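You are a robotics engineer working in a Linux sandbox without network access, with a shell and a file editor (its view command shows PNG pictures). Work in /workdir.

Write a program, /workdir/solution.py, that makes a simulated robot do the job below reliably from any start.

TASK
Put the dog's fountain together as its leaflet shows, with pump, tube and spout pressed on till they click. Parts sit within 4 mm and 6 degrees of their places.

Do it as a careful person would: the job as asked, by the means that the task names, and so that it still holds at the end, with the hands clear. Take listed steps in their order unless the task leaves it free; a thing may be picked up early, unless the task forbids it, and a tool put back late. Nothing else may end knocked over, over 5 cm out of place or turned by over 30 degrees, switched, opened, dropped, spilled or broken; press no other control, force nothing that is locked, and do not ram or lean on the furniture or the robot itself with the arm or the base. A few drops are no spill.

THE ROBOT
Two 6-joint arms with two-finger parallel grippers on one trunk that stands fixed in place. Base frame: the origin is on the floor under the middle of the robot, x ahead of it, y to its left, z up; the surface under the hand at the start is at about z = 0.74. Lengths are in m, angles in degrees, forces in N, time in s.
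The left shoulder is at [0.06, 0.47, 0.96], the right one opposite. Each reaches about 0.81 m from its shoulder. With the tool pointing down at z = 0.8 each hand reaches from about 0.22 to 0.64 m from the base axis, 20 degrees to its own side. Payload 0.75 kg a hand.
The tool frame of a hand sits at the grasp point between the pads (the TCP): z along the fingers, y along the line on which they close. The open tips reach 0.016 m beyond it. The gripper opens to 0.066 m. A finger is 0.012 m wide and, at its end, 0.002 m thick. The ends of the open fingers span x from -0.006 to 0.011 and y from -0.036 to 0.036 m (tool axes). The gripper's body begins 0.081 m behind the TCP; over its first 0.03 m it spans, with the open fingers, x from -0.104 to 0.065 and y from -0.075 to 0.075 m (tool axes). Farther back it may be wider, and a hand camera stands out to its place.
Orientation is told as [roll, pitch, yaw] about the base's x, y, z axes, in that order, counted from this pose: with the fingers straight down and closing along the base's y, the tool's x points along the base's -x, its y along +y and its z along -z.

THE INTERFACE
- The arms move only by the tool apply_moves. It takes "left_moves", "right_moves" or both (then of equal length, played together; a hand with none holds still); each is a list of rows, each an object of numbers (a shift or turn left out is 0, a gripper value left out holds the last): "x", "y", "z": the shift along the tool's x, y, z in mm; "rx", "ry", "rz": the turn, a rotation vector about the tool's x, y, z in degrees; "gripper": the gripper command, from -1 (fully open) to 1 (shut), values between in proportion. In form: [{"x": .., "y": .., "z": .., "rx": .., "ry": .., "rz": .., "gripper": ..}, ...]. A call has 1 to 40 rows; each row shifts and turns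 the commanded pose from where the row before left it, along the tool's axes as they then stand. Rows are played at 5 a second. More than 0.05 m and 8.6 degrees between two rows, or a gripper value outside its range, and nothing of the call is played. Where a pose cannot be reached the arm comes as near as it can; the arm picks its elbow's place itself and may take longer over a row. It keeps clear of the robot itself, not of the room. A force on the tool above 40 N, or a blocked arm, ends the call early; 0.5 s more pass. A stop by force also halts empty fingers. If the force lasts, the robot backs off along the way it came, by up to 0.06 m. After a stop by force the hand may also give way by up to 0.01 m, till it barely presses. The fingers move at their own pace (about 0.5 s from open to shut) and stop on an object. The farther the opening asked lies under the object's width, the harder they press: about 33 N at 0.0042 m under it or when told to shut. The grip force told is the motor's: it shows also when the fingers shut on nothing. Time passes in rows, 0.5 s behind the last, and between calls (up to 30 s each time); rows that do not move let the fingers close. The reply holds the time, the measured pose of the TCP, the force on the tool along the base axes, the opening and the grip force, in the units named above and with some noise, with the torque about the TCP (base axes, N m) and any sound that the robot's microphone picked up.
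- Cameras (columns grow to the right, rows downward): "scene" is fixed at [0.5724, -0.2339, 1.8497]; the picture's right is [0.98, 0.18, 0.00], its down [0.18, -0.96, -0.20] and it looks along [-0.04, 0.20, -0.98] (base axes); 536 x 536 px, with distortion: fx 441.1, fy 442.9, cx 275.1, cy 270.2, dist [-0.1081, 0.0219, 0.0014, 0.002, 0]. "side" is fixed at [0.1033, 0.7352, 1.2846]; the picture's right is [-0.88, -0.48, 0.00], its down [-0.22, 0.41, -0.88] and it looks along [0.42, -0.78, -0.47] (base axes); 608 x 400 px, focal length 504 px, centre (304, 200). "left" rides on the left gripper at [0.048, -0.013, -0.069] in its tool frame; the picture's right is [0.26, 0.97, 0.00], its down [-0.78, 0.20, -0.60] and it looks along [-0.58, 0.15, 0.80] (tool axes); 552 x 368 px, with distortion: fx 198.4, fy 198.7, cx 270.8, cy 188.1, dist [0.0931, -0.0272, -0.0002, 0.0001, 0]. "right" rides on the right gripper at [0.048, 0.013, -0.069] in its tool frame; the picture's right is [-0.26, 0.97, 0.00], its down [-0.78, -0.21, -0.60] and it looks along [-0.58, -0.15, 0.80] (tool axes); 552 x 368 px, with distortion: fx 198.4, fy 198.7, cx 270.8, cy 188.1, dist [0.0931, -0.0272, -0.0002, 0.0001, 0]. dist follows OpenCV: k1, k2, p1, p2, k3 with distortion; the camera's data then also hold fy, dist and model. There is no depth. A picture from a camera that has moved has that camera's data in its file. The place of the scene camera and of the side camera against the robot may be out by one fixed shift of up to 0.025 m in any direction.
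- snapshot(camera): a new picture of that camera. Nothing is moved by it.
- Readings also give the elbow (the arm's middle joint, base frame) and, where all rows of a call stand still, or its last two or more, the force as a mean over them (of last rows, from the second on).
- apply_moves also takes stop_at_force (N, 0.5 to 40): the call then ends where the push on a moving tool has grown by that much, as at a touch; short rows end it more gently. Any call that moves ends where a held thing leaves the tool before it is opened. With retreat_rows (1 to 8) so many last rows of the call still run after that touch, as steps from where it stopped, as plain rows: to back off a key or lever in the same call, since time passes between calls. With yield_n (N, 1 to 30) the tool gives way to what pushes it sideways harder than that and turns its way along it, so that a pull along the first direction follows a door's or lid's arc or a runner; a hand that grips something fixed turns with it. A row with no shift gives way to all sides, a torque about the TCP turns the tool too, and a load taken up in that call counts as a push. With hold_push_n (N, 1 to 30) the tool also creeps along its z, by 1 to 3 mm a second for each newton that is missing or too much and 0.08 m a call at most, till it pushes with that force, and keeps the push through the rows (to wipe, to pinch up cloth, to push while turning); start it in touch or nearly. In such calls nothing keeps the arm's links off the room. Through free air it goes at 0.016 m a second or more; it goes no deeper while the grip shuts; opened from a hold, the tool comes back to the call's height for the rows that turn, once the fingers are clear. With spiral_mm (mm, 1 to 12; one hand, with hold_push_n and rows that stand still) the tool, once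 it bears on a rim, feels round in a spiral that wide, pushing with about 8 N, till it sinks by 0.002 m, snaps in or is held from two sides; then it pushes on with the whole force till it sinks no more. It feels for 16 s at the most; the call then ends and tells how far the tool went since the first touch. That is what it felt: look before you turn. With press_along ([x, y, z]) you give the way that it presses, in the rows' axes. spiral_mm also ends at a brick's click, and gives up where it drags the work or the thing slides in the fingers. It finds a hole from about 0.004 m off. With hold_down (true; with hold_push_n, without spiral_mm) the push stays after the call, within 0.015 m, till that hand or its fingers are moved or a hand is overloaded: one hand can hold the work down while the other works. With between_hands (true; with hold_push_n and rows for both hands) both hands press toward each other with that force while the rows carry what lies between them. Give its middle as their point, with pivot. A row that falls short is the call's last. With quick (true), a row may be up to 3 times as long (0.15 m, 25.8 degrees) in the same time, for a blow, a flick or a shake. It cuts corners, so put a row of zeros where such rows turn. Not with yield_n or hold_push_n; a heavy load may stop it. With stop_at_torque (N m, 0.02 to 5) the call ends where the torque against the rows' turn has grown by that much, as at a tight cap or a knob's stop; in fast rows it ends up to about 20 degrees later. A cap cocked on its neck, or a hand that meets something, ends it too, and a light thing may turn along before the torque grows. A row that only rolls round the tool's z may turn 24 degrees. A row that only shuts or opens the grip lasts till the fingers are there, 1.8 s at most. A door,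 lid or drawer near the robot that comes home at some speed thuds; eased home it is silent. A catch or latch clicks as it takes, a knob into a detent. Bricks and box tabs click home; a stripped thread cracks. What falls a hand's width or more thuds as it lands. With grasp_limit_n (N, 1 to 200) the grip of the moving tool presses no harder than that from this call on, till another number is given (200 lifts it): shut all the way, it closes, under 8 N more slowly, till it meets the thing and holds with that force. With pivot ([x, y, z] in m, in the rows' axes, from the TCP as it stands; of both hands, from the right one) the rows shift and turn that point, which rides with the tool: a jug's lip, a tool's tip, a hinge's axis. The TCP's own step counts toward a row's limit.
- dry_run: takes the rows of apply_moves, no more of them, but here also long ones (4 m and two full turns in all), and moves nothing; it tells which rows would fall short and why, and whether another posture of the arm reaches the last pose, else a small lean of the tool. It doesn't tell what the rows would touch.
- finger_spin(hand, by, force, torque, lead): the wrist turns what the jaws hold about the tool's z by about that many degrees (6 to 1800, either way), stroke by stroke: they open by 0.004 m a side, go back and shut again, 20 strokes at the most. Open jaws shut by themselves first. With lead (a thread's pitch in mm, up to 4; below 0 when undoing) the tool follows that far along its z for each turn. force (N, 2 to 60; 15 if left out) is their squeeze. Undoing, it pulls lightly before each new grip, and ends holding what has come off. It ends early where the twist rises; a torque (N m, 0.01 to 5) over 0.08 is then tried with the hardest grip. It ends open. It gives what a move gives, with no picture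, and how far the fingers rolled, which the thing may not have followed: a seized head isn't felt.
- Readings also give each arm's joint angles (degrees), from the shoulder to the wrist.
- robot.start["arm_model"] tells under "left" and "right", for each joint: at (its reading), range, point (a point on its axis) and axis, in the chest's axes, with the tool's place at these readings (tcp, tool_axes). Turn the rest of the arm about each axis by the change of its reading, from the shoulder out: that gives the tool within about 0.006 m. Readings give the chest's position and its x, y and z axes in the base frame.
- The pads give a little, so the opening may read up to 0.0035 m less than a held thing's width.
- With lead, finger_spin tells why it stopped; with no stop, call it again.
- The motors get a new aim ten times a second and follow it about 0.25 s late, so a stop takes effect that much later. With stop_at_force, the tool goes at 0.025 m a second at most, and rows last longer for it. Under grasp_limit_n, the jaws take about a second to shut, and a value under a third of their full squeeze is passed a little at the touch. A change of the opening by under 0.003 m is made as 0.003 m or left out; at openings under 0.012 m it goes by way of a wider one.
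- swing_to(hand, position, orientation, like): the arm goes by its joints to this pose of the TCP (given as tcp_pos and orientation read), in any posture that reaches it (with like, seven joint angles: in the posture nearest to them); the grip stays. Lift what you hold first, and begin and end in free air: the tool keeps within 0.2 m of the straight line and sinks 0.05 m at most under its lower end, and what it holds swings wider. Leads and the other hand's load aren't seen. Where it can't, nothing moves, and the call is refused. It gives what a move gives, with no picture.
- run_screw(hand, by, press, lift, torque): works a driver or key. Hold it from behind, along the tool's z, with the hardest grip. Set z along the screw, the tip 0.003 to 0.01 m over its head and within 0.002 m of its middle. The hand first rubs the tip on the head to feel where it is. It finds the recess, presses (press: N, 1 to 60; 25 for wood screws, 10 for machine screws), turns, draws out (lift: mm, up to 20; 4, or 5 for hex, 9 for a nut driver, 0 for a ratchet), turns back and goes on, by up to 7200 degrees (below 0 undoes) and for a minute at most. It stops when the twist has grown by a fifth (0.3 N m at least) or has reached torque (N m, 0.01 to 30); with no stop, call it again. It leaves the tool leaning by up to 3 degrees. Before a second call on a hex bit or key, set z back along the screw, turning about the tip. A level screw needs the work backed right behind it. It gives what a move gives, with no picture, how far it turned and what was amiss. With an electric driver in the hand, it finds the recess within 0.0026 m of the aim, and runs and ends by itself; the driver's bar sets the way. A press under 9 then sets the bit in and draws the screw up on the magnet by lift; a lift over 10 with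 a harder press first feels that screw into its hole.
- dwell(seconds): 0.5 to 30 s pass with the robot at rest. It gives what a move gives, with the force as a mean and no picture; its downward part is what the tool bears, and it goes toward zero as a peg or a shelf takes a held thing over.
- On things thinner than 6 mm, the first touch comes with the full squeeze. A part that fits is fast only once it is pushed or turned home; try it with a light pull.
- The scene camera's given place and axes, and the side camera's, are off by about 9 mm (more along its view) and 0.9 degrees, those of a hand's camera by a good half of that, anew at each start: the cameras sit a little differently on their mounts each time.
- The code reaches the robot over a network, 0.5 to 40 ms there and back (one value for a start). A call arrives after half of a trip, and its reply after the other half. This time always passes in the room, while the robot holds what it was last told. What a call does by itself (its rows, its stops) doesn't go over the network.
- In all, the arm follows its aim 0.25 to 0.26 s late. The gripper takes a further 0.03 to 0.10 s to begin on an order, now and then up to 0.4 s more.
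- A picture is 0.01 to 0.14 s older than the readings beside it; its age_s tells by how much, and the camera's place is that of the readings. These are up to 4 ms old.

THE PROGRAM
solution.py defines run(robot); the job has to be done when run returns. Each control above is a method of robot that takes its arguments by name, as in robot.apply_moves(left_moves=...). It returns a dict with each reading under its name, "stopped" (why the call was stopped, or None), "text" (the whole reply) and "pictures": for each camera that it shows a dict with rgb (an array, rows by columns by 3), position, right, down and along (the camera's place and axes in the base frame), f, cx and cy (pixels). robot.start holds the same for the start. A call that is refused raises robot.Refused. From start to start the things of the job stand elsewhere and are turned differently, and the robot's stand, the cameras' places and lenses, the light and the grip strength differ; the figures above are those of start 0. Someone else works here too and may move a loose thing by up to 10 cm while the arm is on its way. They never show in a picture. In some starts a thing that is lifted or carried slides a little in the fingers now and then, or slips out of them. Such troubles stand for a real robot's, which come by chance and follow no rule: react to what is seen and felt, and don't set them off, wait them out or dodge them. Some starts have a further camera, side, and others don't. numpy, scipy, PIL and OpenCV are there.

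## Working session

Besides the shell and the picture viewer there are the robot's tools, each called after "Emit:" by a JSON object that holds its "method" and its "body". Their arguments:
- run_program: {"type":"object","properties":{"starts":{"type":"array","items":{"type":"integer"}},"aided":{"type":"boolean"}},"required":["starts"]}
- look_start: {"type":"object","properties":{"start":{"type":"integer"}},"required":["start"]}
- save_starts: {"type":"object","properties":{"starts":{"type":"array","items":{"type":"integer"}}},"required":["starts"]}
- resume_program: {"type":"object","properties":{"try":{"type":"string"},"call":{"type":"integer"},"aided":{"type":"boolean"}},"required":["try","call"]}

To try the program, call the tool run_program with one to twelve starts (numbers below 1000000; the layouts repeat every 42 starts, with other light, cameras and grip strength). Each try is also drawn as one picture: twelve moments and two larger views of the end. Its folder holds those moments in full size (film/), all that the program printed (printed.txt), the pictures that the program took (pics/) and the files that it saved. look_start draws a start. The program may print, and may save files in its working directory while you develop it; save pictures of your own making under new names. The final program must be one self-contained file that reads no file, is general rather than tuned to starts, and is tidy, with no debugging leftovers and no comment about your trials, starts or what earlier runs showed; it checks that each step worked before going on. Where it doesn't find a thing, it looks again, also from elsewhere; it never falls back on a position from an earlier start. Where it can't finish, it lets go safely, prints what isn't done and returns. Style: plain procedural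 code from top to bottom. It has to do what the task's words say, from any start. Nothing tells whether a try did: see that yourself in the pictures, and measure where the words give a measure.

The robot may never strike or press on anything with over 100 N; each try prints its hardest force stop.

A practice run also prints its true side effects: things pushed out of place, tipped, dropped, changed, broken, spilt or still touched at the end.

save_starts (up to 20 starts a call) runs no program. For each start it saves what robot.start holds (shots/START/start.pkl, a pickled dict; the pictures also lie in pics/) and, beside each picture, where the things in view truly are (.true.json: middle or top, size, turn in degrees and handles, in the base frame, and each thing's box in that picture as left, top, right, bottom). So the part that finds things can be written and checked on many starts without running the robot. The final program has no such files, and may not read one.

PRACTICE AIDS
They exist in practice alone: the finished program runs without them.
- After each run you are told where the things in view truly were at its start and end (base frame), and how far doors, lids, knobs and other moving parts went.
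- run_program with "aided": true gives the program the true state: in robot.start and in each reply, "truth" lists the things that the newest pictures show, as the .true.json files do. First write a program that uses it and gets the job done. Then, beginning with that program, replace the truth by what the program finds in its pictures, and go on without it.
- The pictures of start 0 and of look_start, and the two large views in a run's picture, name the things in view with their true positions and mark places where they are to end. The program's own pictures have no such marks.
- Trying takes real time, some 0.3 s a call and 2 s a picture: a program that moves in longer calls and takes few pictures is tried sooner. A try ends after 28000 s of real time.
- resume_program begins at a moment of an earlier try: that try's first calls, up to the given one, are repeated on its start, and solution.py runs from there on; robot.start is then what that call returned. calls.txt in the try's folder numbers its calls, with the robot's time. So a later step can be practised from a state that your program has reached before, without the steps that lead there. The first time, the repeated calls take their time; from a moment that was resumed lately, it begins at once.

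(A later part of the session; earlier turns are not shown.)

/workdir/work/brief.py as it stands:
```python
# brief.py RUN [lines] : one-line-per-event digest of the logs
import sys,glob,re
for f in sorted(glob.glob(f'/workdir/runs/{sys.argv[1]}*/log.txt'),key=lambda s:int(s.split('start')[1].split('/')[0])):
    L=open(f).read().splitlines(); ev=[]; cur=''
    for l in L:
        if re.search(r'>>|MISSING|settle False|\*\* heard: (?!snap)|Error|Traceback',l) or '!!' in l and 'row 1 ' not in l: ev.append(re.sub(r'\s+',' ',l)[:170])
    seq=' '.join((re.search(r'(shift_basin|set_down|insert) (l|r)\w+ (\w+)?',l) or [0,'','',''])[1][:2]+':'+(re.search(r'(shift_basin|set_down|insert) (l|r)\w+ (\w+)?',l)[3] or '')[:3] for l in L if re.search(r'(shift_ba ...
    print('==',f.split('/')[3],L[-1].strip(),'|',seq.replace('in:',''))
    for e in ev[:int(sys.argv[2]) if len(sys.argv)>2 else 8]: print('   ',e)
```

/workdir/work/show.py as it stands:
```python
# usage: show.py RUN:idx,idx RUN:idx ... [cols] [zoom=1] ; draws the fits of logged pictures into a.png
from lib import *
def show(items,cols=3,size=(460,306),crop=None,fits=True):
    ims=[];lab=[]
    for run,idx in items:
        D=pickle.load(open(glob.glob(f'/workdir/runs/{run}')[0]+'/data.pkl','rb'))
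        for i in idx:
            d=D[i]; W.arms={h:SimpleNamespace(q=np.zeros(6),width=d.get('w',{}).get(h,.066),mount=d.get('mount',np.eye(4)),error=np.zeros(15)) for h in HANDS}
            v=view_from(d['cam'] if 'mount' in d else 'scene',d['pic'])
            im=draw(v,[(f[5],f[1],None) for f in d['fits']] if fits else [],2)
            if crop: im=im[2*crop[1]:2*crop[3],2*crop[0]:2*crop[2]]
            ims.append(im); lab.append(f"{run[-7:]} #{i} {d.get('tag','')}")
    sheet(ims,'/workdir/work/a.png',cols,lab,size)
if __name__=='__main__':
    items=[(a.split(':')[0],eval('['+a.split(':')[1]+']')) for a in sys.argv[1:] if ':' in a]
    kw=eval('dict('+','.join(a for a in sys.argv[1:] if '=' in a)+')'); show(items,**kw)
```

View /workdir/work/a.png

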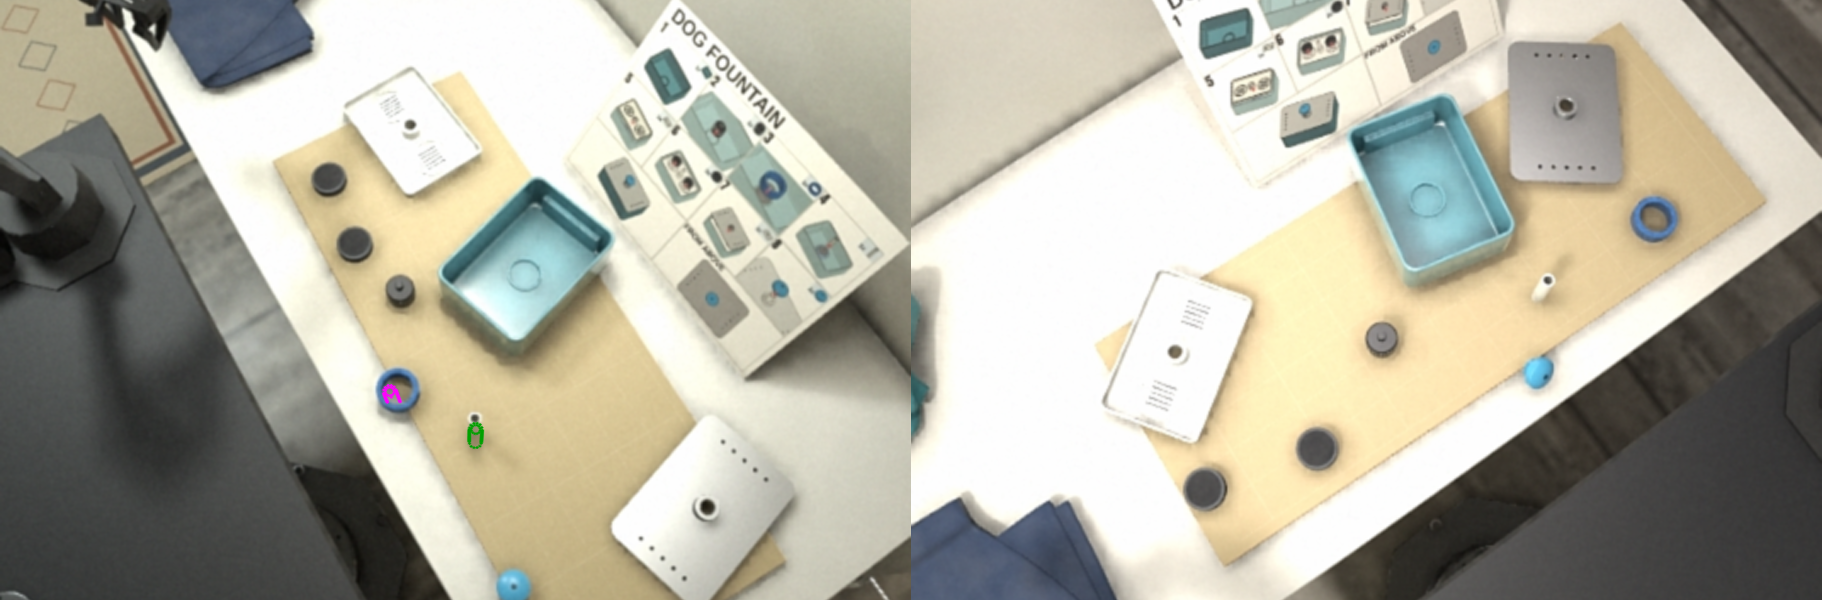

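Emit:
{"method": "run_program", "body": {"starts": [47,50,53,55,56,57,58,59,60,61,62,63], "aided": true}}

```text
start 47: the program ran to its end; ended at 506 s after 426 calls; force stops 0; side effects: none; picture: runs/047_start47/film.png
truly, at the start (base frame, m): fountain basin middle [0.533, 0.062, 0.787], turned 10.0 degrees; foam ring middle [0.365, -0.211, 0.761], turned 69.0 degrees; filter tray middle [0.549, 0.273, 0.762], turned -155.0 degrees; carbon filter middle [0.348, 0.305, 0.757], turned -112.0 degrees; carbon filter middle [0.34, 0.163, 0.757], turned -122.0 degrees; drinking plate middle [0.547, -0.248, 0.762], turned 177.0 degrees; water pump middle [0.328, 0.401, 0.77], turned -76.0 degrees; riser tube middle [0.331, -0.092, 0.788], turned -89.0 degrees; spout cap middle [0.521, -0.105, 0.763], turned 155.0 degrees; beige work board middle [0.43, -0.005, 0.749], turned -89.0 degrees
truly, at the end (base frame, m): fountain basin middle [0.354, 0.031, 0.787], turned 13.0 degrees; foam ring middle [0.354, 0.031, 0.772], turned 85.0 degrees; filter tray middle [0.354, 0.03, 0.808], turned -168.0 degrees; carbon filter middle [0.299, 0.018, 0.807], turned -119.0 degrees; carbon filter middle [0.409, 0.041, 0.807], turned -100.0 degrees; drinking plate middle [0.354, 0.032, 0.83], turned -167.0 degrees; water pump middle [0.354, 0.031, 0.776], turned -126.0 degrees; riser tube middle [0.354, 0.031, 0.824], turned -96.0 degrees; spout cap middle [0.354, 0.031, 0.864], turned 177.0 degrees; folded blue shorts middle [0.412, 0.745, 0.764], turned -89.0 degrees; folded grey shorts middle [0.404, 0.742, 0.748], turned -91.0 degrees
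The fountain is put together.

start 50: the program ran to its end; ended at 549 s after 459 calls; force stops 0; side effects: none; picture: runs/047_start50/film.png
truly, at the start (base frame, m): fountain basin middle [0.554, -0.013, 0.787], turned -10.0 degrees; foam ring middle [0.378, 0.075, 0.761], turned 28.0 degrees; filter tray middle [0.574, 0.325, 0.762], turned 76.0 degrees; carbon filter middle [0.357, 0.346, 0.757], turned -128.0 degrees; carbon filter middle [0.435, 0.195, 0.757], turned 71.0 degrees; drinking plate middle [0.531, -0.323, 0.762], turned 89.0 degrees; water pump middle [0.43, 0.342, 0.77], turned 1.0 degrees; riser tube middle [0.377, -0.097, 0.788], turned -89.0 degrees; spout cap middle [0.39, -0.168, 0.763], turned 136.0 degrees; beige work board middle [0.476, -0.01, 0.749], turned -89.0 degrees
truly, at the end (base frame, m): fountain basin middle [0.364, 0.033, 0.787], turned 0.0 degrees; foam ring middle [0.365, 0.033, 0.772], turned 38.0 degrees; filter tray middle [0.364, 0.032, 0.808], turned -1.0 degrees; carbon filter middle [0.309, 0.032, 0.807], turned -151.0 degrees; carbon filter middle [0.421, 0.032, 0.807], turned 52.0 degrees; drinking plate middle [0.364, 0.034, 0.83], turned -179.0 degrees; water pump middle [0.364, 0.033, 0.776], turned 4.0 degrees; riser tube middle [0.364, 0.033, 0.824], turned -64.0 degrees; spout cap middle [0.364, 0.033, 0.864], turned 159.0 degrees; folded blue shorts middle [0.412, 0.745, 0.764], turned -89.0 degrees; folded grey shorts middle [0.404, 0.742, 0.748], turned -91.0 degrees
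Trouble: the first filter is not where it was.
The fountain is put together.

start 53: the program ran to its end; ended at 621 s after 514 calls; force stops 0; side effects: none; picture: runs/047_start53/film.png
truly, at the start (base frame, m): fountain basin middle [0.501, 0.025, 0.787], turned -14.0 degrees; foam ring middle [0.295, 0.035, 0.761], turned -114.0 degrees; filter tray middle [0.499, 0.282, 0.762], turned -173.0 degrees; carbon filter middle [0.34, 0.408, 0.757], turned -171.0 degrees; carbon filter middle [0.298, 0.286, 0.757], turned 13.0 degrees; drinking plate middle [0.518, -0.243, 0.762], turned -15.0 degrees; water pump middle [0.342, 0.143, 0.77], turned 150.0 degrees; riser tube middle [0.322, -0.048, 0.788], turned -91.0 degrees; spout cap middle [0.327, -0.211, 0.763], turned 20.0 degrees; beige work board middle [0.423, 0.036, 0.749], turned -91.0 degrees; dog fountain leaflet middle [0.761, -0.069, 0.873], turned -90.0 degrees
truly, at the end (base frame, m): fountain basin middle [0.375, 0.051, 0.787], turned -19.0 degrees; foam ring middle [0.376, 0.05, 0.772], turned -76.0 degrees; filter tray middle [0.375, 0.05, 0.808], turned 160.0 degrees; carbon filter middle [0.323, 0.068, 0.807], turned 157.0 degrees; carbon filter middle [0.428, 0.032, 0.807], turned -16.0 degrees; drinking plate middle [0.376, 0.051, 0.83], turned -18.0 degrees; water pump middle [0.375, 0.051, 0.776], turned 155.0 degrees; riser tube middle [0.375, 0.051, 0.824], turned -76.0 degrees; spout cap middle [0.375, 0.051, 0.864], turned 32.0 degrees; folded blue shorts middle [0.412, 0.745, 0.764], turned -89.0 degrees; folded grey shorts middle [0.404, 0.742, 0.748], turned -91.0 degrees
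The fountain is put together.

start 55: the program ran to its end; ended at 644 s after 559 calls; force stops 0; side effects: none; picture: runs/047_start55/film.png
truly, at the start (base frame, m): fountain basin middle [0.604, 0.053, 0.787], turned -161.0 degrees; foam ring middle [0.532, -0.105, 0.761], turned -46.0 degrees; filter tray middle [0.602, 0.305, 0.762], turned 47.0 degrees; carbon filter middle [0.397, 0.313, 0.757], turned 150.0 degrees; carbon filter middle [0.375, 0.173, 0.757], turned -149.0 degrees; drinking plate middle [0.594, -0.313, 0.762], turned -63.0 degrees; water pump middle [0.371, 0.1, 0.77], turned -90.0 degrees; riser tube middle [0.371, -0.075, 0.788], turned -90.0 degrees; spout cap middle [0.345, -0.155, 0.763], turned -84.0 degrees; beige work board middle [0.471, 0.01, 0.749], turned -90.0 degrees
truly, at the end (base frame, m): fountain basin middle [0.369, 0.03, 0.787], turned 165.0 degrees; foam ring middle [0.37, 0.03, 0.772], turned 0.0 degrees; filter tray middle [0.37, 0.029, 0.808], turned -15.0 degrees; carbon filter middle [0.317, 0.043, 0.807], turned 117.0 degrees; carbon filter middle [0.425, 0.013, 0.807], turned -152.0 degrees; drinking plate middle [0.37, 0.029, 0.83], turned -14.0 degrees; water pump middle [0.369, 0.03, 0.776], turned -125.0 degrees; riser tube middle [0.369, 0.03, 0.824], turned -70.0 degrees; spout cap middle [0.369, 0.03, 0.864], turned -70.0 degrees; folded blue shorts middle [0.462, 0.745, 0.764], turned -89.0 degrees; folded grey shorts middle [0.454, 0.742, 0.748], turned -91.0 degrees
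Trouble: the first filter is not where it was.
The fountain is put together.

start 56: the program ran to its end; ended at 554 s after 468 calls; force stops 0; side effects: none; picture: runs/047_start56/film.png
truly, at the start (base frame, m): fountain basin middle [0.521, -0.113, 0.787], turned -114.0 degrees; foam ring middle [0.319, -0.08, 0.761], turned 51.0 degrees; filter tray middle [0.525, 0.146, 0.762], turned 17.0 degrees; carbon filter middle [0.332, 0.185, 0.757], turned -20.0 degrees; carbon filter middle [0.304, 0.065, 0.757], turned -75.0 degrees; drinking plate middle [0.495, -0.4, 0.762], turned 137.0 degrees; water pump middle [0.314, -0.007, 0.77], turned -90.0 degrees; riser tube middle [0.315, -0.182, 0.788], turned -90.0 degrees; spout cap middle [0.266, -0.368, 0.763], turned -4.0 degrees; beige work board middle [0.414, -0.097, 0.749], turned -90.0 degrees
truly, at the end (base frame, m): fountain basin middle [0.365, -0.048, 0.787], turned -130.0 degrees; foam ring middle [0.365, -0.048, 0.772], turned 6.0 degrees; filter tray middle [0.365, -0.05, 0.808], turned 50.0 degrees; carbon filter middle [0.401, -0.008, 0.807], turned -60.0 degrees; carbon filter middle [0.329, -0.094, 0.807], turned -114.0 degrees; drinking plate middle [0.365, -0.047, 0.83], turned -130.0 degrees; water pump middle [0.365, -0.048, 0.776], turned -139.0 degrees; riser tube middle [0.365, -0.048, 0.824], turned -121.0 degrees; spout cap middle [0.365, -0.048, 0.864], turned 27.0 degrees; folded blue shorts middle [0.412, 0.595, 0.764], turned -89.0 degrees; folded grey shorts middle [0.404, 0.592, 0.748], turned -91.0 degrees
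The fountain is put together.

start 57: the program ran to its end; ended at 578 s after 476 calls; force stops 0; side effects: none; picture: runs/047_start57/film.png
truly, at the start (base frame, m): fountain basin middle [0.55, 0.107, 0.787], turned -104.0 degrees; foam ring middle [0.33, 0.038, 0.761], turned -103.0 degrees; filter tray middle [0.523, 0.326, 0.762], turned 171.0 degrees; carbon filter middle [0.355, 0.376, 0.757], turned -93.0 degrees; carbon filter middle [0.304, 0.281, 0.757], turned 36.0 degrees; drinking plate middle [0.525, -0.172, 0.762], turned -29.0 degrees; water pump middle [0.323, 0.155, 0.77], turned -89.0 degrees; riser tube middle [0.325, -0.02, 0.788], turned -89.0 degrees; spout cap middle [0.318, -0.227, 0.763], turned 80.0 degrees; beige work board middle [0.424, 0.066, 0.749], turned -89.0 degrees
truly, at the end (base frame, m): fountain basin middle [0.399, 0.051, 0.787], turned -69.0 degrees; foam ring middle [0.401, 0.051, 0.772], turned -47.0 degrees; filter tray middle [0.401, 0.05, 0.808], turned 111.0 degrees; carbon filter middle [0.381, 0.101, 0.807], turned -122.0 degrees; carbon filter middle [0.42, -0.003, 0.807], turned 39.0 degrees; drinking plate middle [0.4, 0.051, 0.83], turned -69.0 degrees; water pump middle [0.399, 0.051, 0.776], turned -49.0 degrees; riser tube middle [0.399, 0.051, 0.824], turned -31.0 degrees; spout cap middle [0.399, 0.051, 0.864], turned 81.0 degrees; folded blue shorts middle [0.412, 0.795, 0.764], turned -89.0 degrees; folded grey shorts middle [0.404, 0.792, 0.748], turned -91.0 degrees
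The fountain is put together.

start 58: the program ran to its end; ended at 581 s after 481 calls; force stops 0; side effects: none; picture: runs/047_start58/film.png
truly, at the start (base frame, m): fountain basin middle [0.539, 0.003, 0.787], turned 172.0 degrees; foam ring middle [0.271, 0.168, 0.76], turned 0.0 degrees; filter tray middle [0.558, 0.305, 0.762], turned -5.0 degrees; carbon filter middle [0.397, 0.357, 0.757], turned 175.0 degrees; carbon filter middle [0.523, 0.162, 0.757], turned 109.0 degrees; drinking plate middle [0.528, -0.308, 0.762], turned -104.0 degrees; water pump middle [0.363, 0.17, 0.77], turned 106.0 degrees; riser tube middle [0.334, -0.037, 0.788], turned -92.0 degrees; spout cap middle [0.374, -0.18, 0.763], turned 146.0 degrees; beige work board middle [0.436, 0.045, 0.749], turned -92.0 degrees
truly, at the end (base frame, m): fountain basin middle [0.316, 0.077, 0.787], turned 175.0 degrees; foam ring middle [0.317, 0.076, 0.772], turned 123.0 degrees; filter tray middle [0.317, 0.076, 0.808], turned -6.0 degrees; carbon filter middle [0.373, 0.069, 0.807], turned 149.0 degrees; carbon filter middle [0.262, 0.081, 0.807], turned 107.0 degrees; drinking plate middle [0.317, 0.077, 0.83], turned -5.0 degrees; water pump middle [0.316, 0.077, 0.776], turned 100.0 degrees; riser tube middle [0.316, 0.077, 0.824], turned -21.0 degrees; spout cap middle [0.316, 0.077, 0.864], turned 171.0 degrees; folded blue shorts middle [0.412, 0.745, 0.764], turned -89.0 degrees; folded grey shorts middle [0.404, 0.742, 0.748], turned -91.0 degrees
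truly, parts that move: laundry light switch turns from -7 (shut) to 7 (open) degrees: 7 at the start, 7 to 7 on the way, 7 at the end
Trouble: the second filter is not where it was.
The fountain is put together.

start 59: the program ran to its end; ended at 583 s after 493 calls; force stops 0; side effects: none; picture: runs/047_start59/film.png
truly, at the start (base frame, m): fountain basin middle [0.555, -0.079, 0.787], turned 106.0 degrees; foam ring middle [0.286, -0.272, 0.761], turned 51.0 degrees; filter tray middle [0.552, 0.192, 0.762], turned 43.0 degrees; carbon filter middle [0.326, 0.25, 0.757], turned -111.0 degrees; carbon filter middle [0.376, 0.136, 0.757], turned -53.0 degrees; drinking plate middle [0.536, -0.398, 0.762], turned -159.0 degrees; water pump middle [0.356, 0.007, 0.77], turned -179.0 degrees; riser tube middle [0.325, -0.199, 0.788], turned -90.0 degrees; spout cap middle [0.268, -0.391, 0.763], turned -50.0 degrees; beige work board middle [0.425, -0.114, 0.749], turned -90.0 degrees
truly, at the end (base frame, m): fountain basin middle [0.351, -0.034, 0.787], turned 70.0 degrees; foam ring middle [0.351, -0.035, 0.772], turned 37.0 degrees; filter tray middle [0.352, -0.036, 0.808], turned 70.0 degrees; carbon filter middle [0.333, -0.089, 0.807], turned -140.0 degrees; carbon filter middle [0.372, 0.017, 0.807], turned -32.0 degrees; drinking plate middle [0.352, -0.034, 0.83], turned -110.0 degrees; water pump middle [0.351, -0.034, 0.776], turned 120.0 degrees; riser tube middle [0.351, -0.034, 0.824], turned -139.0 degrees; spout cap middle [0.351, -0.034, 0.864], turned -59.0 degrees; folded blue shorts middle [0.412, 0.595, 0.764], turned -89.0 degrees; folded grey shorts middle [0.404, 0.592, 0.748], turned -91.0 degrees
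Trouble: the ring is not where it was.
The fountain is put together.

start 60: the program ran to its end; ended at 612 s after 529 calls; force stops 0; side effects: none; picture: runs/047_start60/film.png
truly, at the start (base frame, m): fountain basin middle [0.533, -0.016, 0.787], turned -84.0 degrees; foam ring middle [0.34, -0.065, 0.761], turned 25.0 degrees; filter tray middle [0.56, 0.281, 0.762], turned 142.0 degrees; carbon filter middle [0.35, 0.337, 0.757], turned -106.0 degrees; carbon filter middle [0.359, 0.153, 0.757], turned -175.0 degrees; drinking plate middle [0.588, -0.309, 0.762], turned 10.0 degrees; water pump middle [0.404, 0.234, 0.77], turned -5.0 degrees; riser tube middle [0.389, -0.146, 0.788], turned -88.0 degrees; spout cap middle [0.353, -0.349, 0.763], turned 116.0 degrees; beige work board middle [0.487, -0.058, 0.749], turned -88.0 degrees
truly, at the end (base frame, m): fountain basin middle [0.426, 0.011, 0.787], turned -69.0 degrees; foam ring middle [0.427, 0.011, 0.772], turned 15.0 degrees; filter tray middle [0.428, 0.01, 0.808], turned 110.0 degrees; carbon filter middle [0.409, 0.063, 0.807], turned -96.0 degrees; carbon filter middle [0.448, -0.043, 0.807], turned 176.0 degrees; drinking plate middle [0.427, 0.011, 0.83], turned 110.0 degrees; water pump middle [0.426, 0.011, 0.776], turned -43.0 degrees; riser tube middle [0.426, 0.011, 0.824], turned -76.0 degrees; spout cap middle [0.426, 0.011, 0.864], turned 147.0 degrees; folded blue shorts middle [0.462, 0.695, 0.764], turned -89.0 degrees; folded grey shorts middle [0.454, 0.692, 0.748], turned -91.0 degrees
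Trouble: the pump is not where it was.
The fountain is put together.

start 61: the program ran to its end; ended at 655 s after 558 calls; force stops 0; side effects: none; picture: runs/047_start61/film.png
truly, at the start (base frame, m): fountain basin middle [0.531, -0.062, 0.787], turned 86.0 degrees; foam ring middle [0.331, -0.042, 0.761], turned -49.0 degrees; filter tray middle [0.556, 0.315, 0.762], turned -159.0 degrees; carbon filter middle [0.349, 0.303, 0.757], turned -148.0 degrees; carbon filter middle [0.36, 0.15, 0.757], turned 26.0 degrees; drinking plate middle [0.541, -0.315, 0.762], turned 151.0 degrees; water pump middle [0.595, 0.15, 0.77], turned 71.0 degrees; riser tube middle [0.362, -0.113, 0.788], turned -92.0 degrees; spout cap middle [0.364, 0.042, 0.763], turned -22.0 degrees; beige work board middle [0.466, -0.032, 0.749], turned -92.0 degrees
truly, at the end (base frame, m): fountain basin middle [0.476, 0.018, 0.787], turned 74.0 degrees; foam ring middle [0.476, 0.018, 0.772], turned -83.0 degrees; filter tray middle [0.477, 0.017, 0.808], turned -106.0 degrees; carbon filter middle [0.492, 0.071, 0.807], turned 175.0 degrees; carbon filter middle [0.462, -0.037, 0.807], turned 10.0 degrees; drinking plate middle [0.477, 0.019, 0.83], turned -106.0 degrees; water pump middle [0.476, 0.018, 0.776], turned 156.0 degrees; riser tube middle [0.476, 0.018, 0.824], turned -121.0 degrees; spout cap middle [0.476, 0.018, 0.864], turned -26.0 degrees; folded blue shorts middle [0.412, 0.745, 0.764], turned -89.0 degrees; folded grey shorts middle [0.404, 0.742, 0.748], turned -91.0 degrees
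The fountain is put together.

start 62: the program ran to its end; ended at 563 s after 465 calls; force stops 0; side effects: none; picture: runs/047_start62/film.png
truly, at the start (base frame, m): fountain basin middle [0.584, 0.078, 0.787], turned 15.0 degrees; foam ring middle [0.346, 0.027, 0.761], turned -101.0 degrees; filter tray middle [0.568, 0.369, 0.762], turned -87.0 degrees; carbon filter middle [0.421, 0.362, 0.757], turned 92.0 degrees; carbon filter middle [0.402, 0.248, 0.757], turned 138.0 degrees; drinking plate middle [0.601, -0.318, 0.762], turned -166.0 degrees; water pump middle [0.421, 0.147, 0.77], turned -13.0 degrees; riser tube middle [0.406, -0.073, 0.788], turned -93.0 degrees; spout cap middle [0.34, -0.267, 0.763], turned 120.0 degrees; beige work board middle [0.51, 0.008, 0.749], turned -93.0 degrees
truly, at the end (base frame, m): fountain basin middle [0.388, 0.045, 0.787], turned 8.0 degrees; foam ring middle [0.389, 0.046, 0.772], turned -30.0 degrees; filter tray middle [0.389, 0.045, 0.808], turned -172.0 degrees; carbon filter middle [0.334, 0.037, 0.807], turned 71.0 degrees; carbon filter middle [0.445, 0.052, 0.807], turned 137.0 degrees; drinking plate middle [0.389, 0.046, 0.83], turned -171.0 degrees; water pump middle [0.388, 0.045, 0.776], turned -45.0 degrees; riser tube middle [0.388, 0.045, 0.824], turned -46.0 degrees; spout cap middle [0.388, 0.045, 0.864], turned 130.0 degrees; folded blue shorts middle [0.462, 0.745, 0.764], turned -89.0 degrees; folded grey shorts middle [0.454, 0.742, 0.748], turned -91.0 degrees
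The fountain is put together.

start 63: the program ran to its end; ended at 579 s after 498 calls; force stops 0; side effects: none; picture: runs/047_start63/film.png
truly, at the start (base frame, m): fountain basin middle [0.59, -0.081, 0.787], turned -69.0 degrees; foam ring middle [0.341, -0.078, 0.761], turned -137.0 degrees; filter tray middle [0.56, 0.305, 0.762], turned -99.0 degrees; carbon filter middle [0.597, 0.153, 0.757], turned -84.0 degrees; carbon filter middle [0.504, 0.11, 0.757], turned -67.0 degrees; drinking plate middle [0.577, -0.383, 0.762], turned -25.0 degrees; water pump middle [0.422, 0.046, 0.77], turned 122.0 degrees; riser tube middle [0.388, -0.147, 0.788], turned -93.0 degrees; spout cap middle [0.338, -0.254, 0.763], turned -174.0 degrees; beige work board middle [0.493, -0.067, 0.749], turned -93.0 degrees
truly, at the end (base frame, m): fountain basin middle [0.392, 0.052, 0.787], turned -67.0 degrees; foam ring middle [0.392, 0.051, 0.772], turned -157.0 degrees; filter tray middle [0.392, 0.051, 0.808], turned -67.0 degrees; carbon filter middle [0.415, -0.001, 0.807], turned -146.0 degrees; carbon filter middle [0.371, 0.101, 0.807], turned 140.0 degrees; drinking plate middle [0.392, 0.052, 0.83], turned -67.0 degrees; water pump middle [0.392, 0.052, 0.776], turned 166.0 degrees; riser tube middle [0.392, 0.052, 0.824], turned -92.0 degrees; spout cap middle [0.392, 0.052, 0.864], turned -150.0 degrees; folded blue shorts middle [0.462, 0.645, 0.764], turned -89.0 degrees; folded grey shorts middle [0.454, 0.642, 0.748], turned -91.0 degrees
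truly, parts that move: laundry light switch turns from -7 (shut) to 7 (open) degrees: 7 at the start, 7 to 7 on the way, 7 at the end
Trouble: the first filter is not where it was.
The fountain is put together.
```

```bash
cd /workdir/work; ls hook.py 2>&1; cp -r src src_047; ls ../runs | tail -3; python3 brief.py 047 8 | cut -c1-165
```

```text
ls: cannot access 'hook.py': No such file or directory
047_start61
047_start62
047_start63
== 047_start47 426 end t=506 real=601 cpu=30 | sh: pum rin tub tra fir sec pla cap
     426 >> The fountain is put together.
== 047_start50 459 end t=549 real=696 cpu=35 | sh: pum rin tub sh: tra fir sec pla cap
     64 look #14 l MISSING basi:0.87/90/40[ -6. -43.9 -0. ] basi:0.87/90/51[ -6. -43.9 -0. ] ri pl T[511. 57. 787.] t0
     290 look #49 l MISSING 
     290 >> Trouble: the first filter is not where it was.
     459 >> The fountain is put together.
== 047_start53 514 end t=622 real=756 cpu=35 | sh: pum rin tub sh: tra fir sec pla cap
     41 look #11 r MISSING ba pl tr ri pu se fi
     44 look #12 r MISSING ba tr ri pu se fi
     168 look_for_wedge >> wedge 12 T[-0.9 -0.4] z14 t10
     514 >> The fountain is put together.
== 047_start55 559 end t=644 real=786 cpu=38 | sh: pum se:rin rin tub sh: sh: tra fir sec pla cap
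     370 look #57 l MISSING se
     370 >> Trouble: the first filter is not where it was.
     559 >> The fountain is put together.
== 047_start56 468 end t=554 real=671 cpu=29 | pum rin tub sh: tra fir sec pla cap
     133 settle False [-0.2 -0.7 0.9] yaw 0.0 ang 0.6 T[0.5 1.3] z41 t1
     402 settle False [0.6 0.5 1.2] yaw 0.2 ang 0.5 T[-2.2 -0.5] z116 t0 y0
     457 settle False [-0.4 -0.9 1.1] yaw -0.2 ang 0.4 T[ 1.4 -0.1] z119 t0
     468 >> The fountain is put together.
== 047_start57 476 end t=578 real=720 cpu=33 | sh: pum rin tub sh: tra fir sec pla cap
     476 >> The fountain is put together.
== 047_start58 481 end t=581 real=715 cpu=34 | sh: pum rin tub sh: tra fir sec pla cap
     198 settle False [-0.1 0.3 1. ] yaw -0.0 ang 0.2 T[ 0.1 -1. ] z52 t0
     339 look #55 l MISSING T[-57.4 2. ] z50 t0
     339 >> Trouble: the second filter is not where it was.
     481 >> The fountain is put together.
== 047_start59 493 end t=583 real=712 cpu=35 | sh: pum rin tub sh: tra fir sec pla cap
     125 look #24 r MISSING pl ba tr tu
     125 >> Trouble: the ring is not where it was.
     225 settle False [ 0.1 -0. -0.3] yaw -0.0 ang 0.4 T[-1.1 -0.8] z50 t1
     493 >> The fountain is put together.
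== 047_start60 529 end t=612 real=751 cpu=39 | sh: se:pum pum rin tub sh: tra fir sec pla cap
     70 look #16 l MISSING tr se ba
     70 >> Trouble: the pump is not where it was.
     413 look #68 l MISSING tr ba tu pl | in[-0.4 0.3 13.1] t0.6 T[-54.6 2.8] z50 t0 T[54.4 -0.5] z60 t1
     529 >> The fountain is put together.
== 047_start61 558 end t=655 real=819 cpu=37 | sh: se:pum pum rin tub sh: tra fir sec pla cap
     412 look #63 r MISSING tray:0.82/137/1[ 0.3 0.2 -0.4] ba tu | in[ 0.2 0.3 14. ] t0.5 T[54.4 -1. ] z50 t0 T[-60.4 0.4] z109 t1 | off[-1.1 -1. 44.9] t0.1 T[-1.9 -
     415 look #64 r MISSING tr ba tu | in[ 0.2 0.3 14. ] t0.6 T[54.4 -1. ] z50 t0 T[-61.7 1. ] z60 t1
     558 >> The fountain is put together.
== 047_start62 465 end t=562 real=685 cpu=32 | sh: pum rin tub sh: tra fir sec pla cap
     40 look #11 l MISSING ba tr se ri pu ca
     43 look #12 l MISSING ba tr se pl pu fi
     465 >> The fountain is put together.
== 047_start63 498 end t=579 real=704 cpu=33 | sh: pum rin tub sh: tra fir sec pla cap
     128 !! stopped in row 5 (right hand): the held thing left the tool; the comma w 0.066 0.0501 t=170.0 T[347. -73. 789.] t2
     296 look #48 l MISSING 
     296 >> Trouble: the first filter is not where it was.
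     498 >> The fountain is put together.
```

```bash
cd /workdir/work; python3 show.py 047_start60:67,68 047_start61:62,63,64 045_start17:63 cols=3; grep -n "look #6[2-5]" ../runs/047_start61/log.txt | cut -c1-200
```

```text
103: 408     look #62 r ok  seco:0.61/38/0[-0.2 -0.2  0.2] tr ba fi | in[ 0.2  0.3 14. ] t0.6 T[54.4 -1. ] z50 t0 T[357. 149. 903.] t1
106: 412     look #63 r MISSING  tray:0.82/137/1[ 0.3  0.2 -0.4] ba tu | in[ 0.2  0.3 14. ] t0.5 T[54.4 -1. ] z50 t0 T[-60.4   0.4] z109 t1 | off[-1.1 -1.  44.9] t0.1 T[-1.9 -0.6] z46 t0 y0
107: 415     look #64 r MISSING  tr ba tu | in[ 0.2  0.3 14. ] t0.6 T[54.4 -1. ] z50 t0 T[-61.7   1. ] z60 t1
110: 426     look #65 r ok  tr ba seco:0.69/50/0[ 0.2  0.1 -0.3] tu | off[-56.7  -1.   49.7] t0.3 T[55.4 -0.8] z50 t0 T[-56.7  -1.7] z50 t0
```

View /workdir/work/a.png

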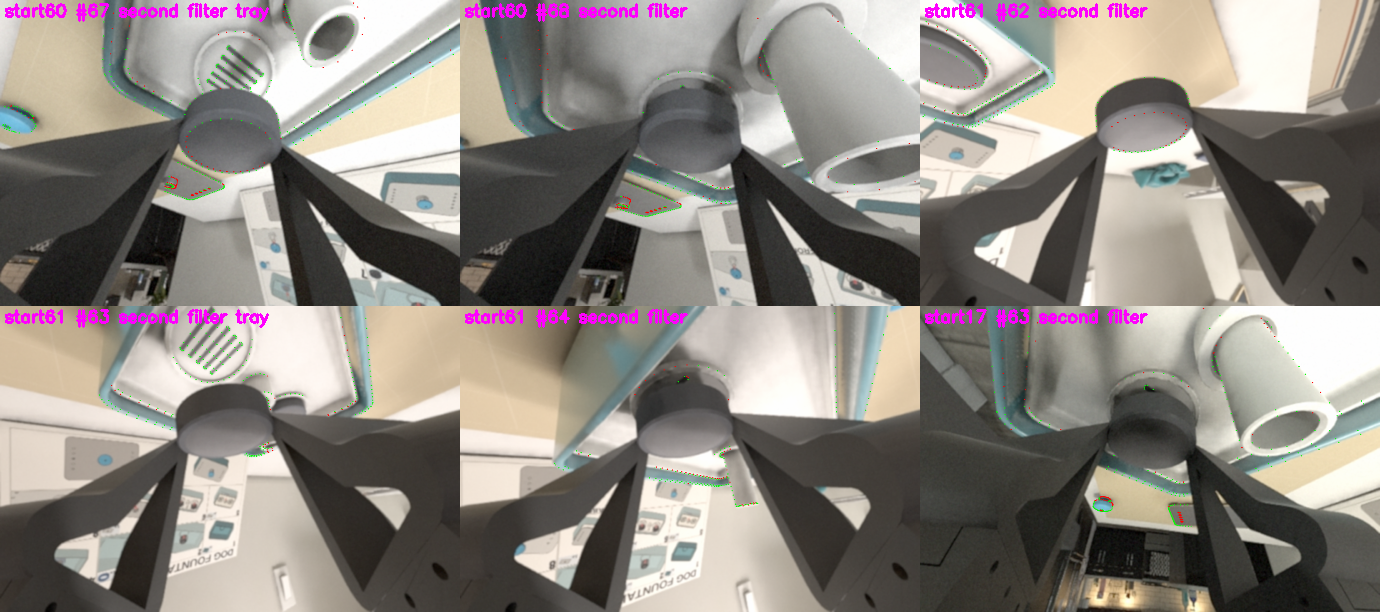

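```bash
cd /workdir/work; cp hook_drop.py hook.py; echo "lambda k:[('tube','plate'),('tube','tray','plate'),('pump','tray','cap')][k%3]" > drops.txt
```

```text
(no output)
```

Emit:
{"method": "run_program", "body": {"starts": [64,66,67,68,69,70], "aided": true}}

```text
start 64: the program ran to its end; ended at 612 s after 409 calls; force stops 5, the hardest at 40 N; side effects: none; picture: runs/048_start64/film.png
truly, at the start (base frame, m): fountain basin middle [0.582, -0.199, 0.787], turned -12.0 degrees; foam ring middle [0.388, -0.43, 0.761], turned -160.0 degrees; filter tray middle [0.592, 0.183, 0.762], turned 126.0 degrees; carbon filter middle [0.43, 0.243, 0.757], turned 62.0 degrees; carbon filter middle [0.393, 0.102, 0.757], turned -151.0 degrees; drinking plate middle [0.581, -0.43, 0.762], turned 144.0 degrees; water pump middle [0.458, -0.04, 0.77], turned 35.0 degrees; riser tube middle [0.393, -0.241, 0.788], turned -91.0 degrees; spout cap middle [0.313, -0.18, 0.758], turned 156.0 degrees; beige work board middle [0.495, -0.158, 0.749], turned -91.0 degrees
truly, at the end (base frame, m): fountain basin middle [0.533, -0.228, 0.787], turned -8.0 degrees; foam ring middle [0.533, -0.227, 0.772], turned -128.0 degrees; filter tray middle [0.593, 0.183, 0.762], turned 126.0 degrees; carbon filter middle [0.43, 0.243, 0.757], turned 62.0 degrees; carbon filter middle [0.393, 0.102, 0.757], turned -151.0 degrees; drinking plate middle [0.581, -0.43, 0.762], turned 144.0 degrees; water pump middle [0.533, -0.228, 0.776], turned 20.0 degrees; riser tube middle [0.486, -0.282, 0.763], turned 82.0 degrees; spout cap middle [0.313, -0.18, 0.758], turned 156.0 degrees; folded blue shorts middle [0.462, 0.545, 0.764], turned -89.0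 degrees; folded grey shorts middle [0.454, 0.542, 0.748], turned -91.0 degrees
Trouble: dropped.
Trouble: the fingers do not get down round the tube.
Trouble: the fingers did not get hold of the tube.
Trouble: the right arm stopped in row 2 (right hand): the force on the tool passed its limit at 40 N (the readings are from after the stop); the commanded pose is now the measured one.
Trouble: the right arm stopped in row 5 (right hand): the force on the tool passed its limit at 40 N (the readings are from after the stop); the commanded pose is now the measured one.
Trouble: the right arm stopped in row 5 (right hand): the force on the tool passed its limit at 40 N (the readings are from after the stop); the commanded pose is now the measured one.
Trouble: the right arm stopped in row 5 (right hand): the force on the tool passed its limit at 40 N (the readings are from after the stop); the commanded pose is now the measured one.
Trouble: the right arm stopped in row 4 (right hand): the force on the tool passed its limit at 40 N (the readings are from after the stop); the commanded pose is now the measured one.
Not fitted: tube, tray, first filter, second filter, plate, cap.

start 66: the program ran to its end; ended at 867 s after 638 calls; force stops 0; side effects: none; picture: runs/048_start66/film.png
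truly, at the start (base frame, m): fountain basin middle [0.526, 0.002, 0.787], turned -92.0 degrees; foam ring middle [0.312, -0.136, 0.761], turned 180.0 degrees; filter tray middle [0.619, 0.269, 0.762], turned -106.0 degrees; carbon filter middle [0.409, 0.29, 0.757], turned -78.0 degrees; carbon filter middle [0.403, 0.193, 0.757], turned -62.0 degrees; drinking plate middle [0.575, -0.316, 0.762], turned -41.0 degrees; water pump middle [0.406, 0.106, 0.77], turned 153.0 degrees; riser tube middle [0.378, -0.078, 0.788], turned -92.0 degrees; spout cap middle [0.408, -0.208, 0.763], turned -179.0 degrees; beige work board middle [0.481, 0.003, 0.749], turned -92.0 degrees
truly, at the end (base frame, m): fountain basin middle [0.437, 0.02, 0.787], turned -68.0 degrees; foam ring middle [0.437, 0.02, 0.772], turned -176.0 degrees; filter tray middle [0.438, 0.019, 0.808], turned -68.0 degrees; carbon filter middle [0.418, 0.07, 0.807], turned -106.0 degrees; carbon filter middle [0.46, -0.033, 0.807], turned -61.0 degrees; drinking plate middle [0.438, 0.019, 0.83], turned -68.0 degrees; water pump middle [0.437, 0.02, 0.776], turned -142.0 degrees; riser tube middle [0.437, 0.02, 0.824], turned -9.0 degrees; spout cap middle [0.408, -0.208, 0.763], turned -179.0 degrees; beige work board middle [0.481, 0.003, 0.749], turned -92.0 degrees; dog fountain leaflet middle [0.836, 0.01, 0.873], turned -90.0 degrees
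truly, parts that move: laundry light switch turns from -7 (shut) to 7 (open) degrees: 7 at the start, 7 to 7 on the way, 7 at the end
Trouble: dropped.
Trouble: dropped.

start 67: the program ran to its end; ended at 857 s after 652 calls; force stops 0; side effects: none; picture: runs/048_start67/film.png
truly, at the start (base frame, m): fountain basin middle [0.604, -0.083, 0.787], turned 172.0 degrees; foam ring middle [0.379, -0.078, 0.761], turned -100.0 degrees; filter tray middle [0.569, 0.296, 0.762], turned -147.0 degrees; carbon filter middle [0.378, 0.347, 0.757], turned -15.0 degrees; carbon filter middle [0.523, 0.083, 0.757], turned -136.0 degrees; drinking plate middle [0.581, -0.364, 0.762], turned 154.0 degrees; water pump middle [0.407, 0.111, 0.77], turned -82.0 degrees; riser tube middle [0.377, -0.14, 0.788], turned -88.0 degrees; spout cap middle [0.354, -0.327, 0.763], turned -178.0 degrees; beige work board middle [0.474, -0.051, 0.749], turned -88.0 degrees
truly, at the end (base frame, m): fountain basin middle [0.353, 0.047, 0.787], turned 130.0 degrees; foam ring middle [0.353, 0.046, 0.772], turned -105.0 degrees; filter tray middle [0.354, 0.045, 0.808], turned 130.0 degrees; carbon filter middle [0.318, 0.088, 0.807], turned -46.0 degrees; carbon filter middle [0.389, 0.002, 0.807], turned -158.0 degrees; drinking plate middle [0.353, 0.048, 0.83], turned -50.0 degrees; water pump middle [0.353, 0.047, 0.776], turned 163.0 degrees; riser tube middle [0.353, 0.047, 0.824], turned 93.0 degrees; spout cap middle [0.354, -0.327, 0.763], turned -178.0 degrees; beige work board middle [0.474, -0.051, 0.749], turned -88.0 degrees; folded blue shorts middle [0.462, 0.695, 0.764], turned -89.0 degrees; folded grey shorts middle [0.454, 0.692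, 0.748], turned -91.0 degrees
Trouble: dropped.
Trouble: dropped.
Trouble: dropped.

start 68: the program ran to its end; ended at 622 s after 485 calls; force stops 0; side effects: none; picture: runs/048_start68/film.png
truly, at the start (base frame, m): fountain basin middle [0.547, -0.051, 0.787], turned 1.0 degrees; foam ring middle [0.391, 0.027, 0.761], turned 75.0 degrees; filter tray middle [0.567, 0.271, 0.762], turned -27.0 degrees; carbon filter middle [0.385, 0.318, 0.757], turned -68.0 degrees; carbon filter middle [0.494, 0.125, 0.757], turned -95.0 degrees; drinking plate middle [0.588, -0.293, 0.762], turned -43.0 degrees; water pump middle [0.411, 0.111, 0.77], turned -34.0 degrees; riser tube middle [0.382, -0.117, 0.788], turned -90.0 degrees; spout cap middle [0.346, -0.182, 0.763], turned -59.0 degrees; beige work board middle [0.483, -0.033, 0.749], turned -90.0 degrees
truly, at the end (base frame, m): fountain basin middle [0.343, 0.037, 0.787], turned -22.0 degrees; foam ring middle [0.344, 0.038, 0.772], turned -4.0 degrees; filter tray middle [0.421, 0.21, 0.771], turned -17.0 degrees; carbon filter middle [0.385, 0.319, 0.757], turned -69.0 degrees; carbon filter middle [0.495, 0.126, 0.757], turned -95.0 degrees; drinking plate middle [0.587, -0.293, 0.762], turned -43.0 degrees; water pump middle [0.343, 0.037, 0.776], turned 9.0 degrees; riser tube middle [0.343, 0.037, 0.824], turned -110.0 degrees; spout cap middle [0.345, -0.182, 0.763], turned -59.0 degrees; folded blue shorts middle [0.462, 0.695, 0.764], turned -89.0 degrees; folded grey shorts middle [0.454, 0.692, 0.748], turned -91.0 degrees
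Trouble: dropped.
Trouble: dropped.
Trouble: the tray is not where it was.
Trouble: the tray is not where it was.
Trouble: the tray is not where it was.
Trouble: the tray is not where it was.
Trouble: the tray is not where it was.
Trouble: the tray is not where it was.
Not fitted: tray, first filter, second filter, plate, cap.

start 69: the program ran to its end; ended at 653 s after 532 calls; force stops 0; side effects: none; picture: runs/048_start69/film.png
truly, at the start (base frame, m): fountain basin middle [0.587, -0.099, 0.787], turned 5.0 degrees; foam ring middle [0.425, -0.27, 0.761], turned 152.0 degrees; filter tray middle [0.608, 0.119, 0.762], turned 12.0 degrees; carbon filter middle [0.579, 0.288, 0.757], turned 56.0 degrees; carbon filter middle [0.423, 0.171, 0.757], turned 68.0 degrees; drinking plate middle [0.566, -0.331, 0.762], turned -93.0 degrees; water pump middle [0.463, 0.306, 0.77], turned -176.0 degrees; riser tube middle [0.402, -0.151, 0.788], turned -93.0 degrees; spout cap middle [0.377, -0.359, 0.763], turned -115.0 degrees; beige work board middle [0.506, -0.072, 0.749], turned -93.0 degrees
truly, at the end (base frame, m): fountain basin middle [0.377, -0.019, 0.787], turned -28.0 degrees; foam ring middle [0.377, -0.019, 0.772], turned 171.0 degrees; filter tray middle [0.378, -0.02, 0.808], turned -28.0 degrees; carbon filter middle [0.329, 0.005, 0.807], turned 19.0 degrees; carbon filter middle [0.428, -0.047, 0.807], turned 48.0 degrees; drinking plate middle [0.377, -0.019, 0.83], turned -27.0 degrees; water pump middle [0.377, -0.019, 0.776], turned 162.0 degrees; riser tube middle [0.377, -0.019, 0.824], turned -104.0 degrees; spout cap middle [0.377, -0.359, 0.763], turned -115.0 degrees; beige work board middle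 [0.506, -0.072, 0.749], turned -93.0 degrees; folded blue shorts middle [0.462, 0.645, 0.764], turned -89.0 degrees; folded grey shorts middle [0.454, 0.642, 0.748], turned -91.0 degrees
Trouble: the pump is not where it was.
Trouble: dropped.
Trouble: the fingers did not get hold of the tube.
Trouble: the fingers did not get hold of the tube.
Trouble: dropped.

start 70: the program ran to its end; ended at 961 s after 660 calls; force stops 0; side effects: none; picture: runs/048_start70/film.png
truly, at the start (base frame, m): fountain basin middle [0.559, -0.016, 0.787], turned -3.0 degrees; foam ring middle [0.344, -0.28, 0.761], turned 35.0 degrees; filter tray middle [0.566, 0.3, 0.762], turned 96.0 degrees; carbon filter middle [0.377, 0.324, 0.757], turned -14.0 degrees; carbon filter middle [0.364, 0.141, 0.757], turned 163.0 degrees; drinking plate middle [0.593, -0.266, 0.762], turned 16.0 degrees; water pump middle [0.396, 0.061, 0.77], turned -40.0 degrees; riser tube middle [0.379, -0.131, 0.788], turned -90.0 degrees; spout cap middle [0.404, -0.191, 0.763], turned 54.0 degrees; beige work board middle [0.479, -0.046, 0.749], turned -90.0 degrees
truly, at the end (base frame, m): fountain basin middle [0.345, 0.004, 0.787], turned -9.0 degrees; foam ring middle [0.346, 0.004, 0.772], turned 56.0 degrees; filter tray middle [0.346, 0.002, 0.808], turned -9.0 degrees; carbon filter middle [0.291, 0.012, 0.807], turned -55.0 degrees; carbon filter middle [0.402, -0.007, 0.807], turned 179.0 degrees; drinking plate middle [0.346, 0.005, 0.83], turned -9.0 degrees; water pump middle [0.345, 0.004, 0.776], turned -7.0 degrees; riser tube middle [0.345, 0.004, 0.824], turned 81.0 degrees; spout cap middle [0.404, -0.191, 0.763], turned 54.0 degrees; beige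 work board middle [0.478, -0.046, 0.749], turned -90.0 degrees; folded blue shorts middle [0.462, 0.645, 0.764], turned -89.0 degrees; folded grey shorts middle [0.454, 0.642, 0.748], turned -91.0 degrees
Trouble: dropped.
Trouble: the fingers did not get hold of the tube.
Trouble: the fingers did not get hold of the tube.
Trouble: the fingers did not get hold of the tube.
Trouble: dropped.
Trouble: dropped.
```

```bash
cd /workdir/work; grep -n "DROP tube" -A75 ../runs/048_start64/log.txt | cut -c1-165 | sed 's/^[0-9]*[-:]//' | head -90
```

```text
 192   >> DROP tube u=0.47 [ 494.  -224.5  858.1] [([532.0, -250.0, 763.0], 90)]
 192 >> Trouble: dropped.
 192 regroup [66.0, 0.0]
 195 advance tube t=296 cpu=49
 198   find tube scene NONE
 198   sweep tube
 201     find tube right 0.69 [ 577.5 -261.   764. ] t90 T[-38.3 -60.3] z3 t90
 204   look #41 r ok  ba ri tr pu ca tube:0.72/27/0[ 0.1 -0.1 -0.3] se fi T[-38.3 -60.3] z3 t90
 204   pick_up right tube lean -55 at [ 577.6 -261.1  763.7]
 209     look #42 r ok  ba pl ri pu tube:0.77/22/0[ 0.7 -0.1 -0.4] T[-38.3 -60.3] z3 t90
 222     settle False [10.4  8.7 29.6] yaw 0.8 ang 17.8
 224     look #43 r MISSING  ba pl T[-38.3 -60.3] z3 t90
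 236     settle False [ 9.2  8.2 26.5] yaw 0.2 ang 16.3
 239     sink [ 4.7  3.9 44.7] F[ 0.4  2.2 16.3]
 239 >> Trouble: the fingers do not get down round the tube.
 239 regroup [66.0, 24.7]
 242 advance tube t=363 cpu=64
 246   find basin scene 0.85 [ 585. -206.  750.] t0 T[ 576. -204.  787.] t0
 249   look #45 r ok  basi:0.84/100/0[-0.1 -0.   0. ] pl ri pu T[ 576. -204.  787.] t0
 252   look #46 r ok  ba pl ri tr pu ca tube:0.68/25/1[ 0.   0.  -0.3] se fi T[-40.1 -60. ] z3 t90
 252   pick_up right tube lean -55 at [ 574.  -266.8  764. ]
 257     look #47 r MISSING  ba pl T[-40.1 -60. ] z3 t90
 270     settle False [-0.7 -3.4 -2.9] yaw -0.3 ang 5.6
 272     look #48 r MISSING  pl T[-38.2 -59.5] z3 t90
 284     settle False [ 0.3 -2.2 -2.2] yaw 0.0 ang 2.5
 298     settle False [-0.  -1.4 -0.8] yaw -0.2 ang 3.5
 300 >> Trouble: the fingers did not get hold of the tube.
 300 regroup [66.0, 26.4]
 303 advance tube t=442 cpu=74
 306   find basin scene 0.85 [ 580.8 -202.6  750. ] t0 T[ 572. -201.  787.] t0
 306   find tube scene 0.45 [ 325.7 -526.7  749.8] t1 T[-40.  -61.8] z3 t90
 309   look #50 r ok  basi:0.85/114/0[-0.1 -0.   0. ] pl ri tr pu T[ 572. -201.  787.] t0
 312   look #51 r MISSING  pl T[-40.  -61.8] z3 t90
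 315   look #52 r MISSING  pl ba ca T[-40.  -61.8] z3 t90
 315   find tube scene NONE
 315   sweep tube
 318     find tube right NONE
 321     find tube right 0.75 [ 566.9 -265.3  763.7] t90 T[-40.  -61.8] z3 t90
 324   look #55 r ok  ba ri tr pu ca tube:0.74/27/0[ 0.1  0.1 -1.2] se fi T[-40.  -61.8] z3 t90
 324   pick_up right tube lean 55 at [ 566.7 -265.2  763.9]
 329     look #56 r MISSING  ba pl ri pu tr T[-40.  -61.8] z3 t90
 340       !! stopped in row 2 (right hand): the force on the tool passed its limit  w 0.066 0.026 t=512.8
 340 >> Trouble: the right arm stopped in row 2 (right hand): the force on the tool passed its limit at 40 N (the readings are from after the stop); the commande
 340 regroup [66.0, 26.0]
 343 advance tube t=516 cpu=96
 350   look #58 r MISSING  ba pl ri tr pu ca tube:0.77/26/0[ 0.3 -0.  -0.6] se fi T[-39.  -61.6] z3 t90
 353   look #59 r ok  ba pl ri pu tube:0.71/53/2[ 0.1 -0.6 -0.9] T[-39.  -61.6] z3 t90
 353   pick_up right tube lean 55 at [ 566.6 -265.6  764.8]
 358     look #60 r MISSING  pl ri pu T[-39.  -61.6] z3 t90
 371     settle False [-0.6 -2.  -2.2] yaw -0.3 ang 6.1
 373     look #61 r MISSING  pl ri pu tr T[-39.  -61.6] z3 t90
 388     settle False [1.8 0.6 5.8] yaw -0.3 ang 2.2
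 391     !! stopped in row 5 (right hand): the force on the tool passed its limit  w 0.066 0.0054 t=586.4  T[-40.  -60.9] z5 t91
 391 >> Trouble: the right arm stopped in row 5 (right hand): the force on the tool passed its limit at 40 N (the readings are from after the stop); the commande
 391 regroup [66.0, 5.4]
 394   look #62 r MISSING  pl | in[-10.1   1.6  10.2] t85.0 T[-40.  -60.9] z5 t91
 394   set_down right tube ()
 395     !! stopped in row 5 (right hand): the force on the tool passed its limit  w 0.066 0.0058 t=589.8  T[-39.7 -62.8] z12 t90
 395 >> Trouble: the right arm stopped in row 5 (right hand): the force on the tool passed its limit at 40 N (the readings are from after the stop); the commande
 395 regroup [66.0, 5.8]
 398   look #63 r MISSING  pl | in[-10.1   1.6  10.2] t81.8 T[-39.7 -62.8] z12 t90
 398   set_down right tube ()
 399     !! stopped in row 5 (right hand): the force on the tool passed its limit  w 0.066 0.0059 t=593.4  T[-39.3 -65. ] z21 t90
 399 >> Trouble: the right arm stopped in row 5 (right hand): the force on the tool passed its limit at 40 N (the readings are from after the stop); the commande
 399 regroup [66.0, 5.9]
 402   look #64 r MISSING  pl | in[-10.1   1.6  10.2] t78.7 T[-39.3 -65. ] z20 t90
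 402   set_down right tube ()
 403     !! stopped in row 4 (right hand): the force on the tool passed its limit  w 0.066 0.006 t=597.1  T[-39.5 -64.3] z27 t90
 403 >> Trouble: the right arm stopped in row 4 (right hand): the force on the tool passed its limit at 40 N (the readings are from after the stop); the commande
 409 >> Not fitted: tube, tray, first filter, second filter, plate, cap.
 409 end t=612 real=851 cpu=102
```

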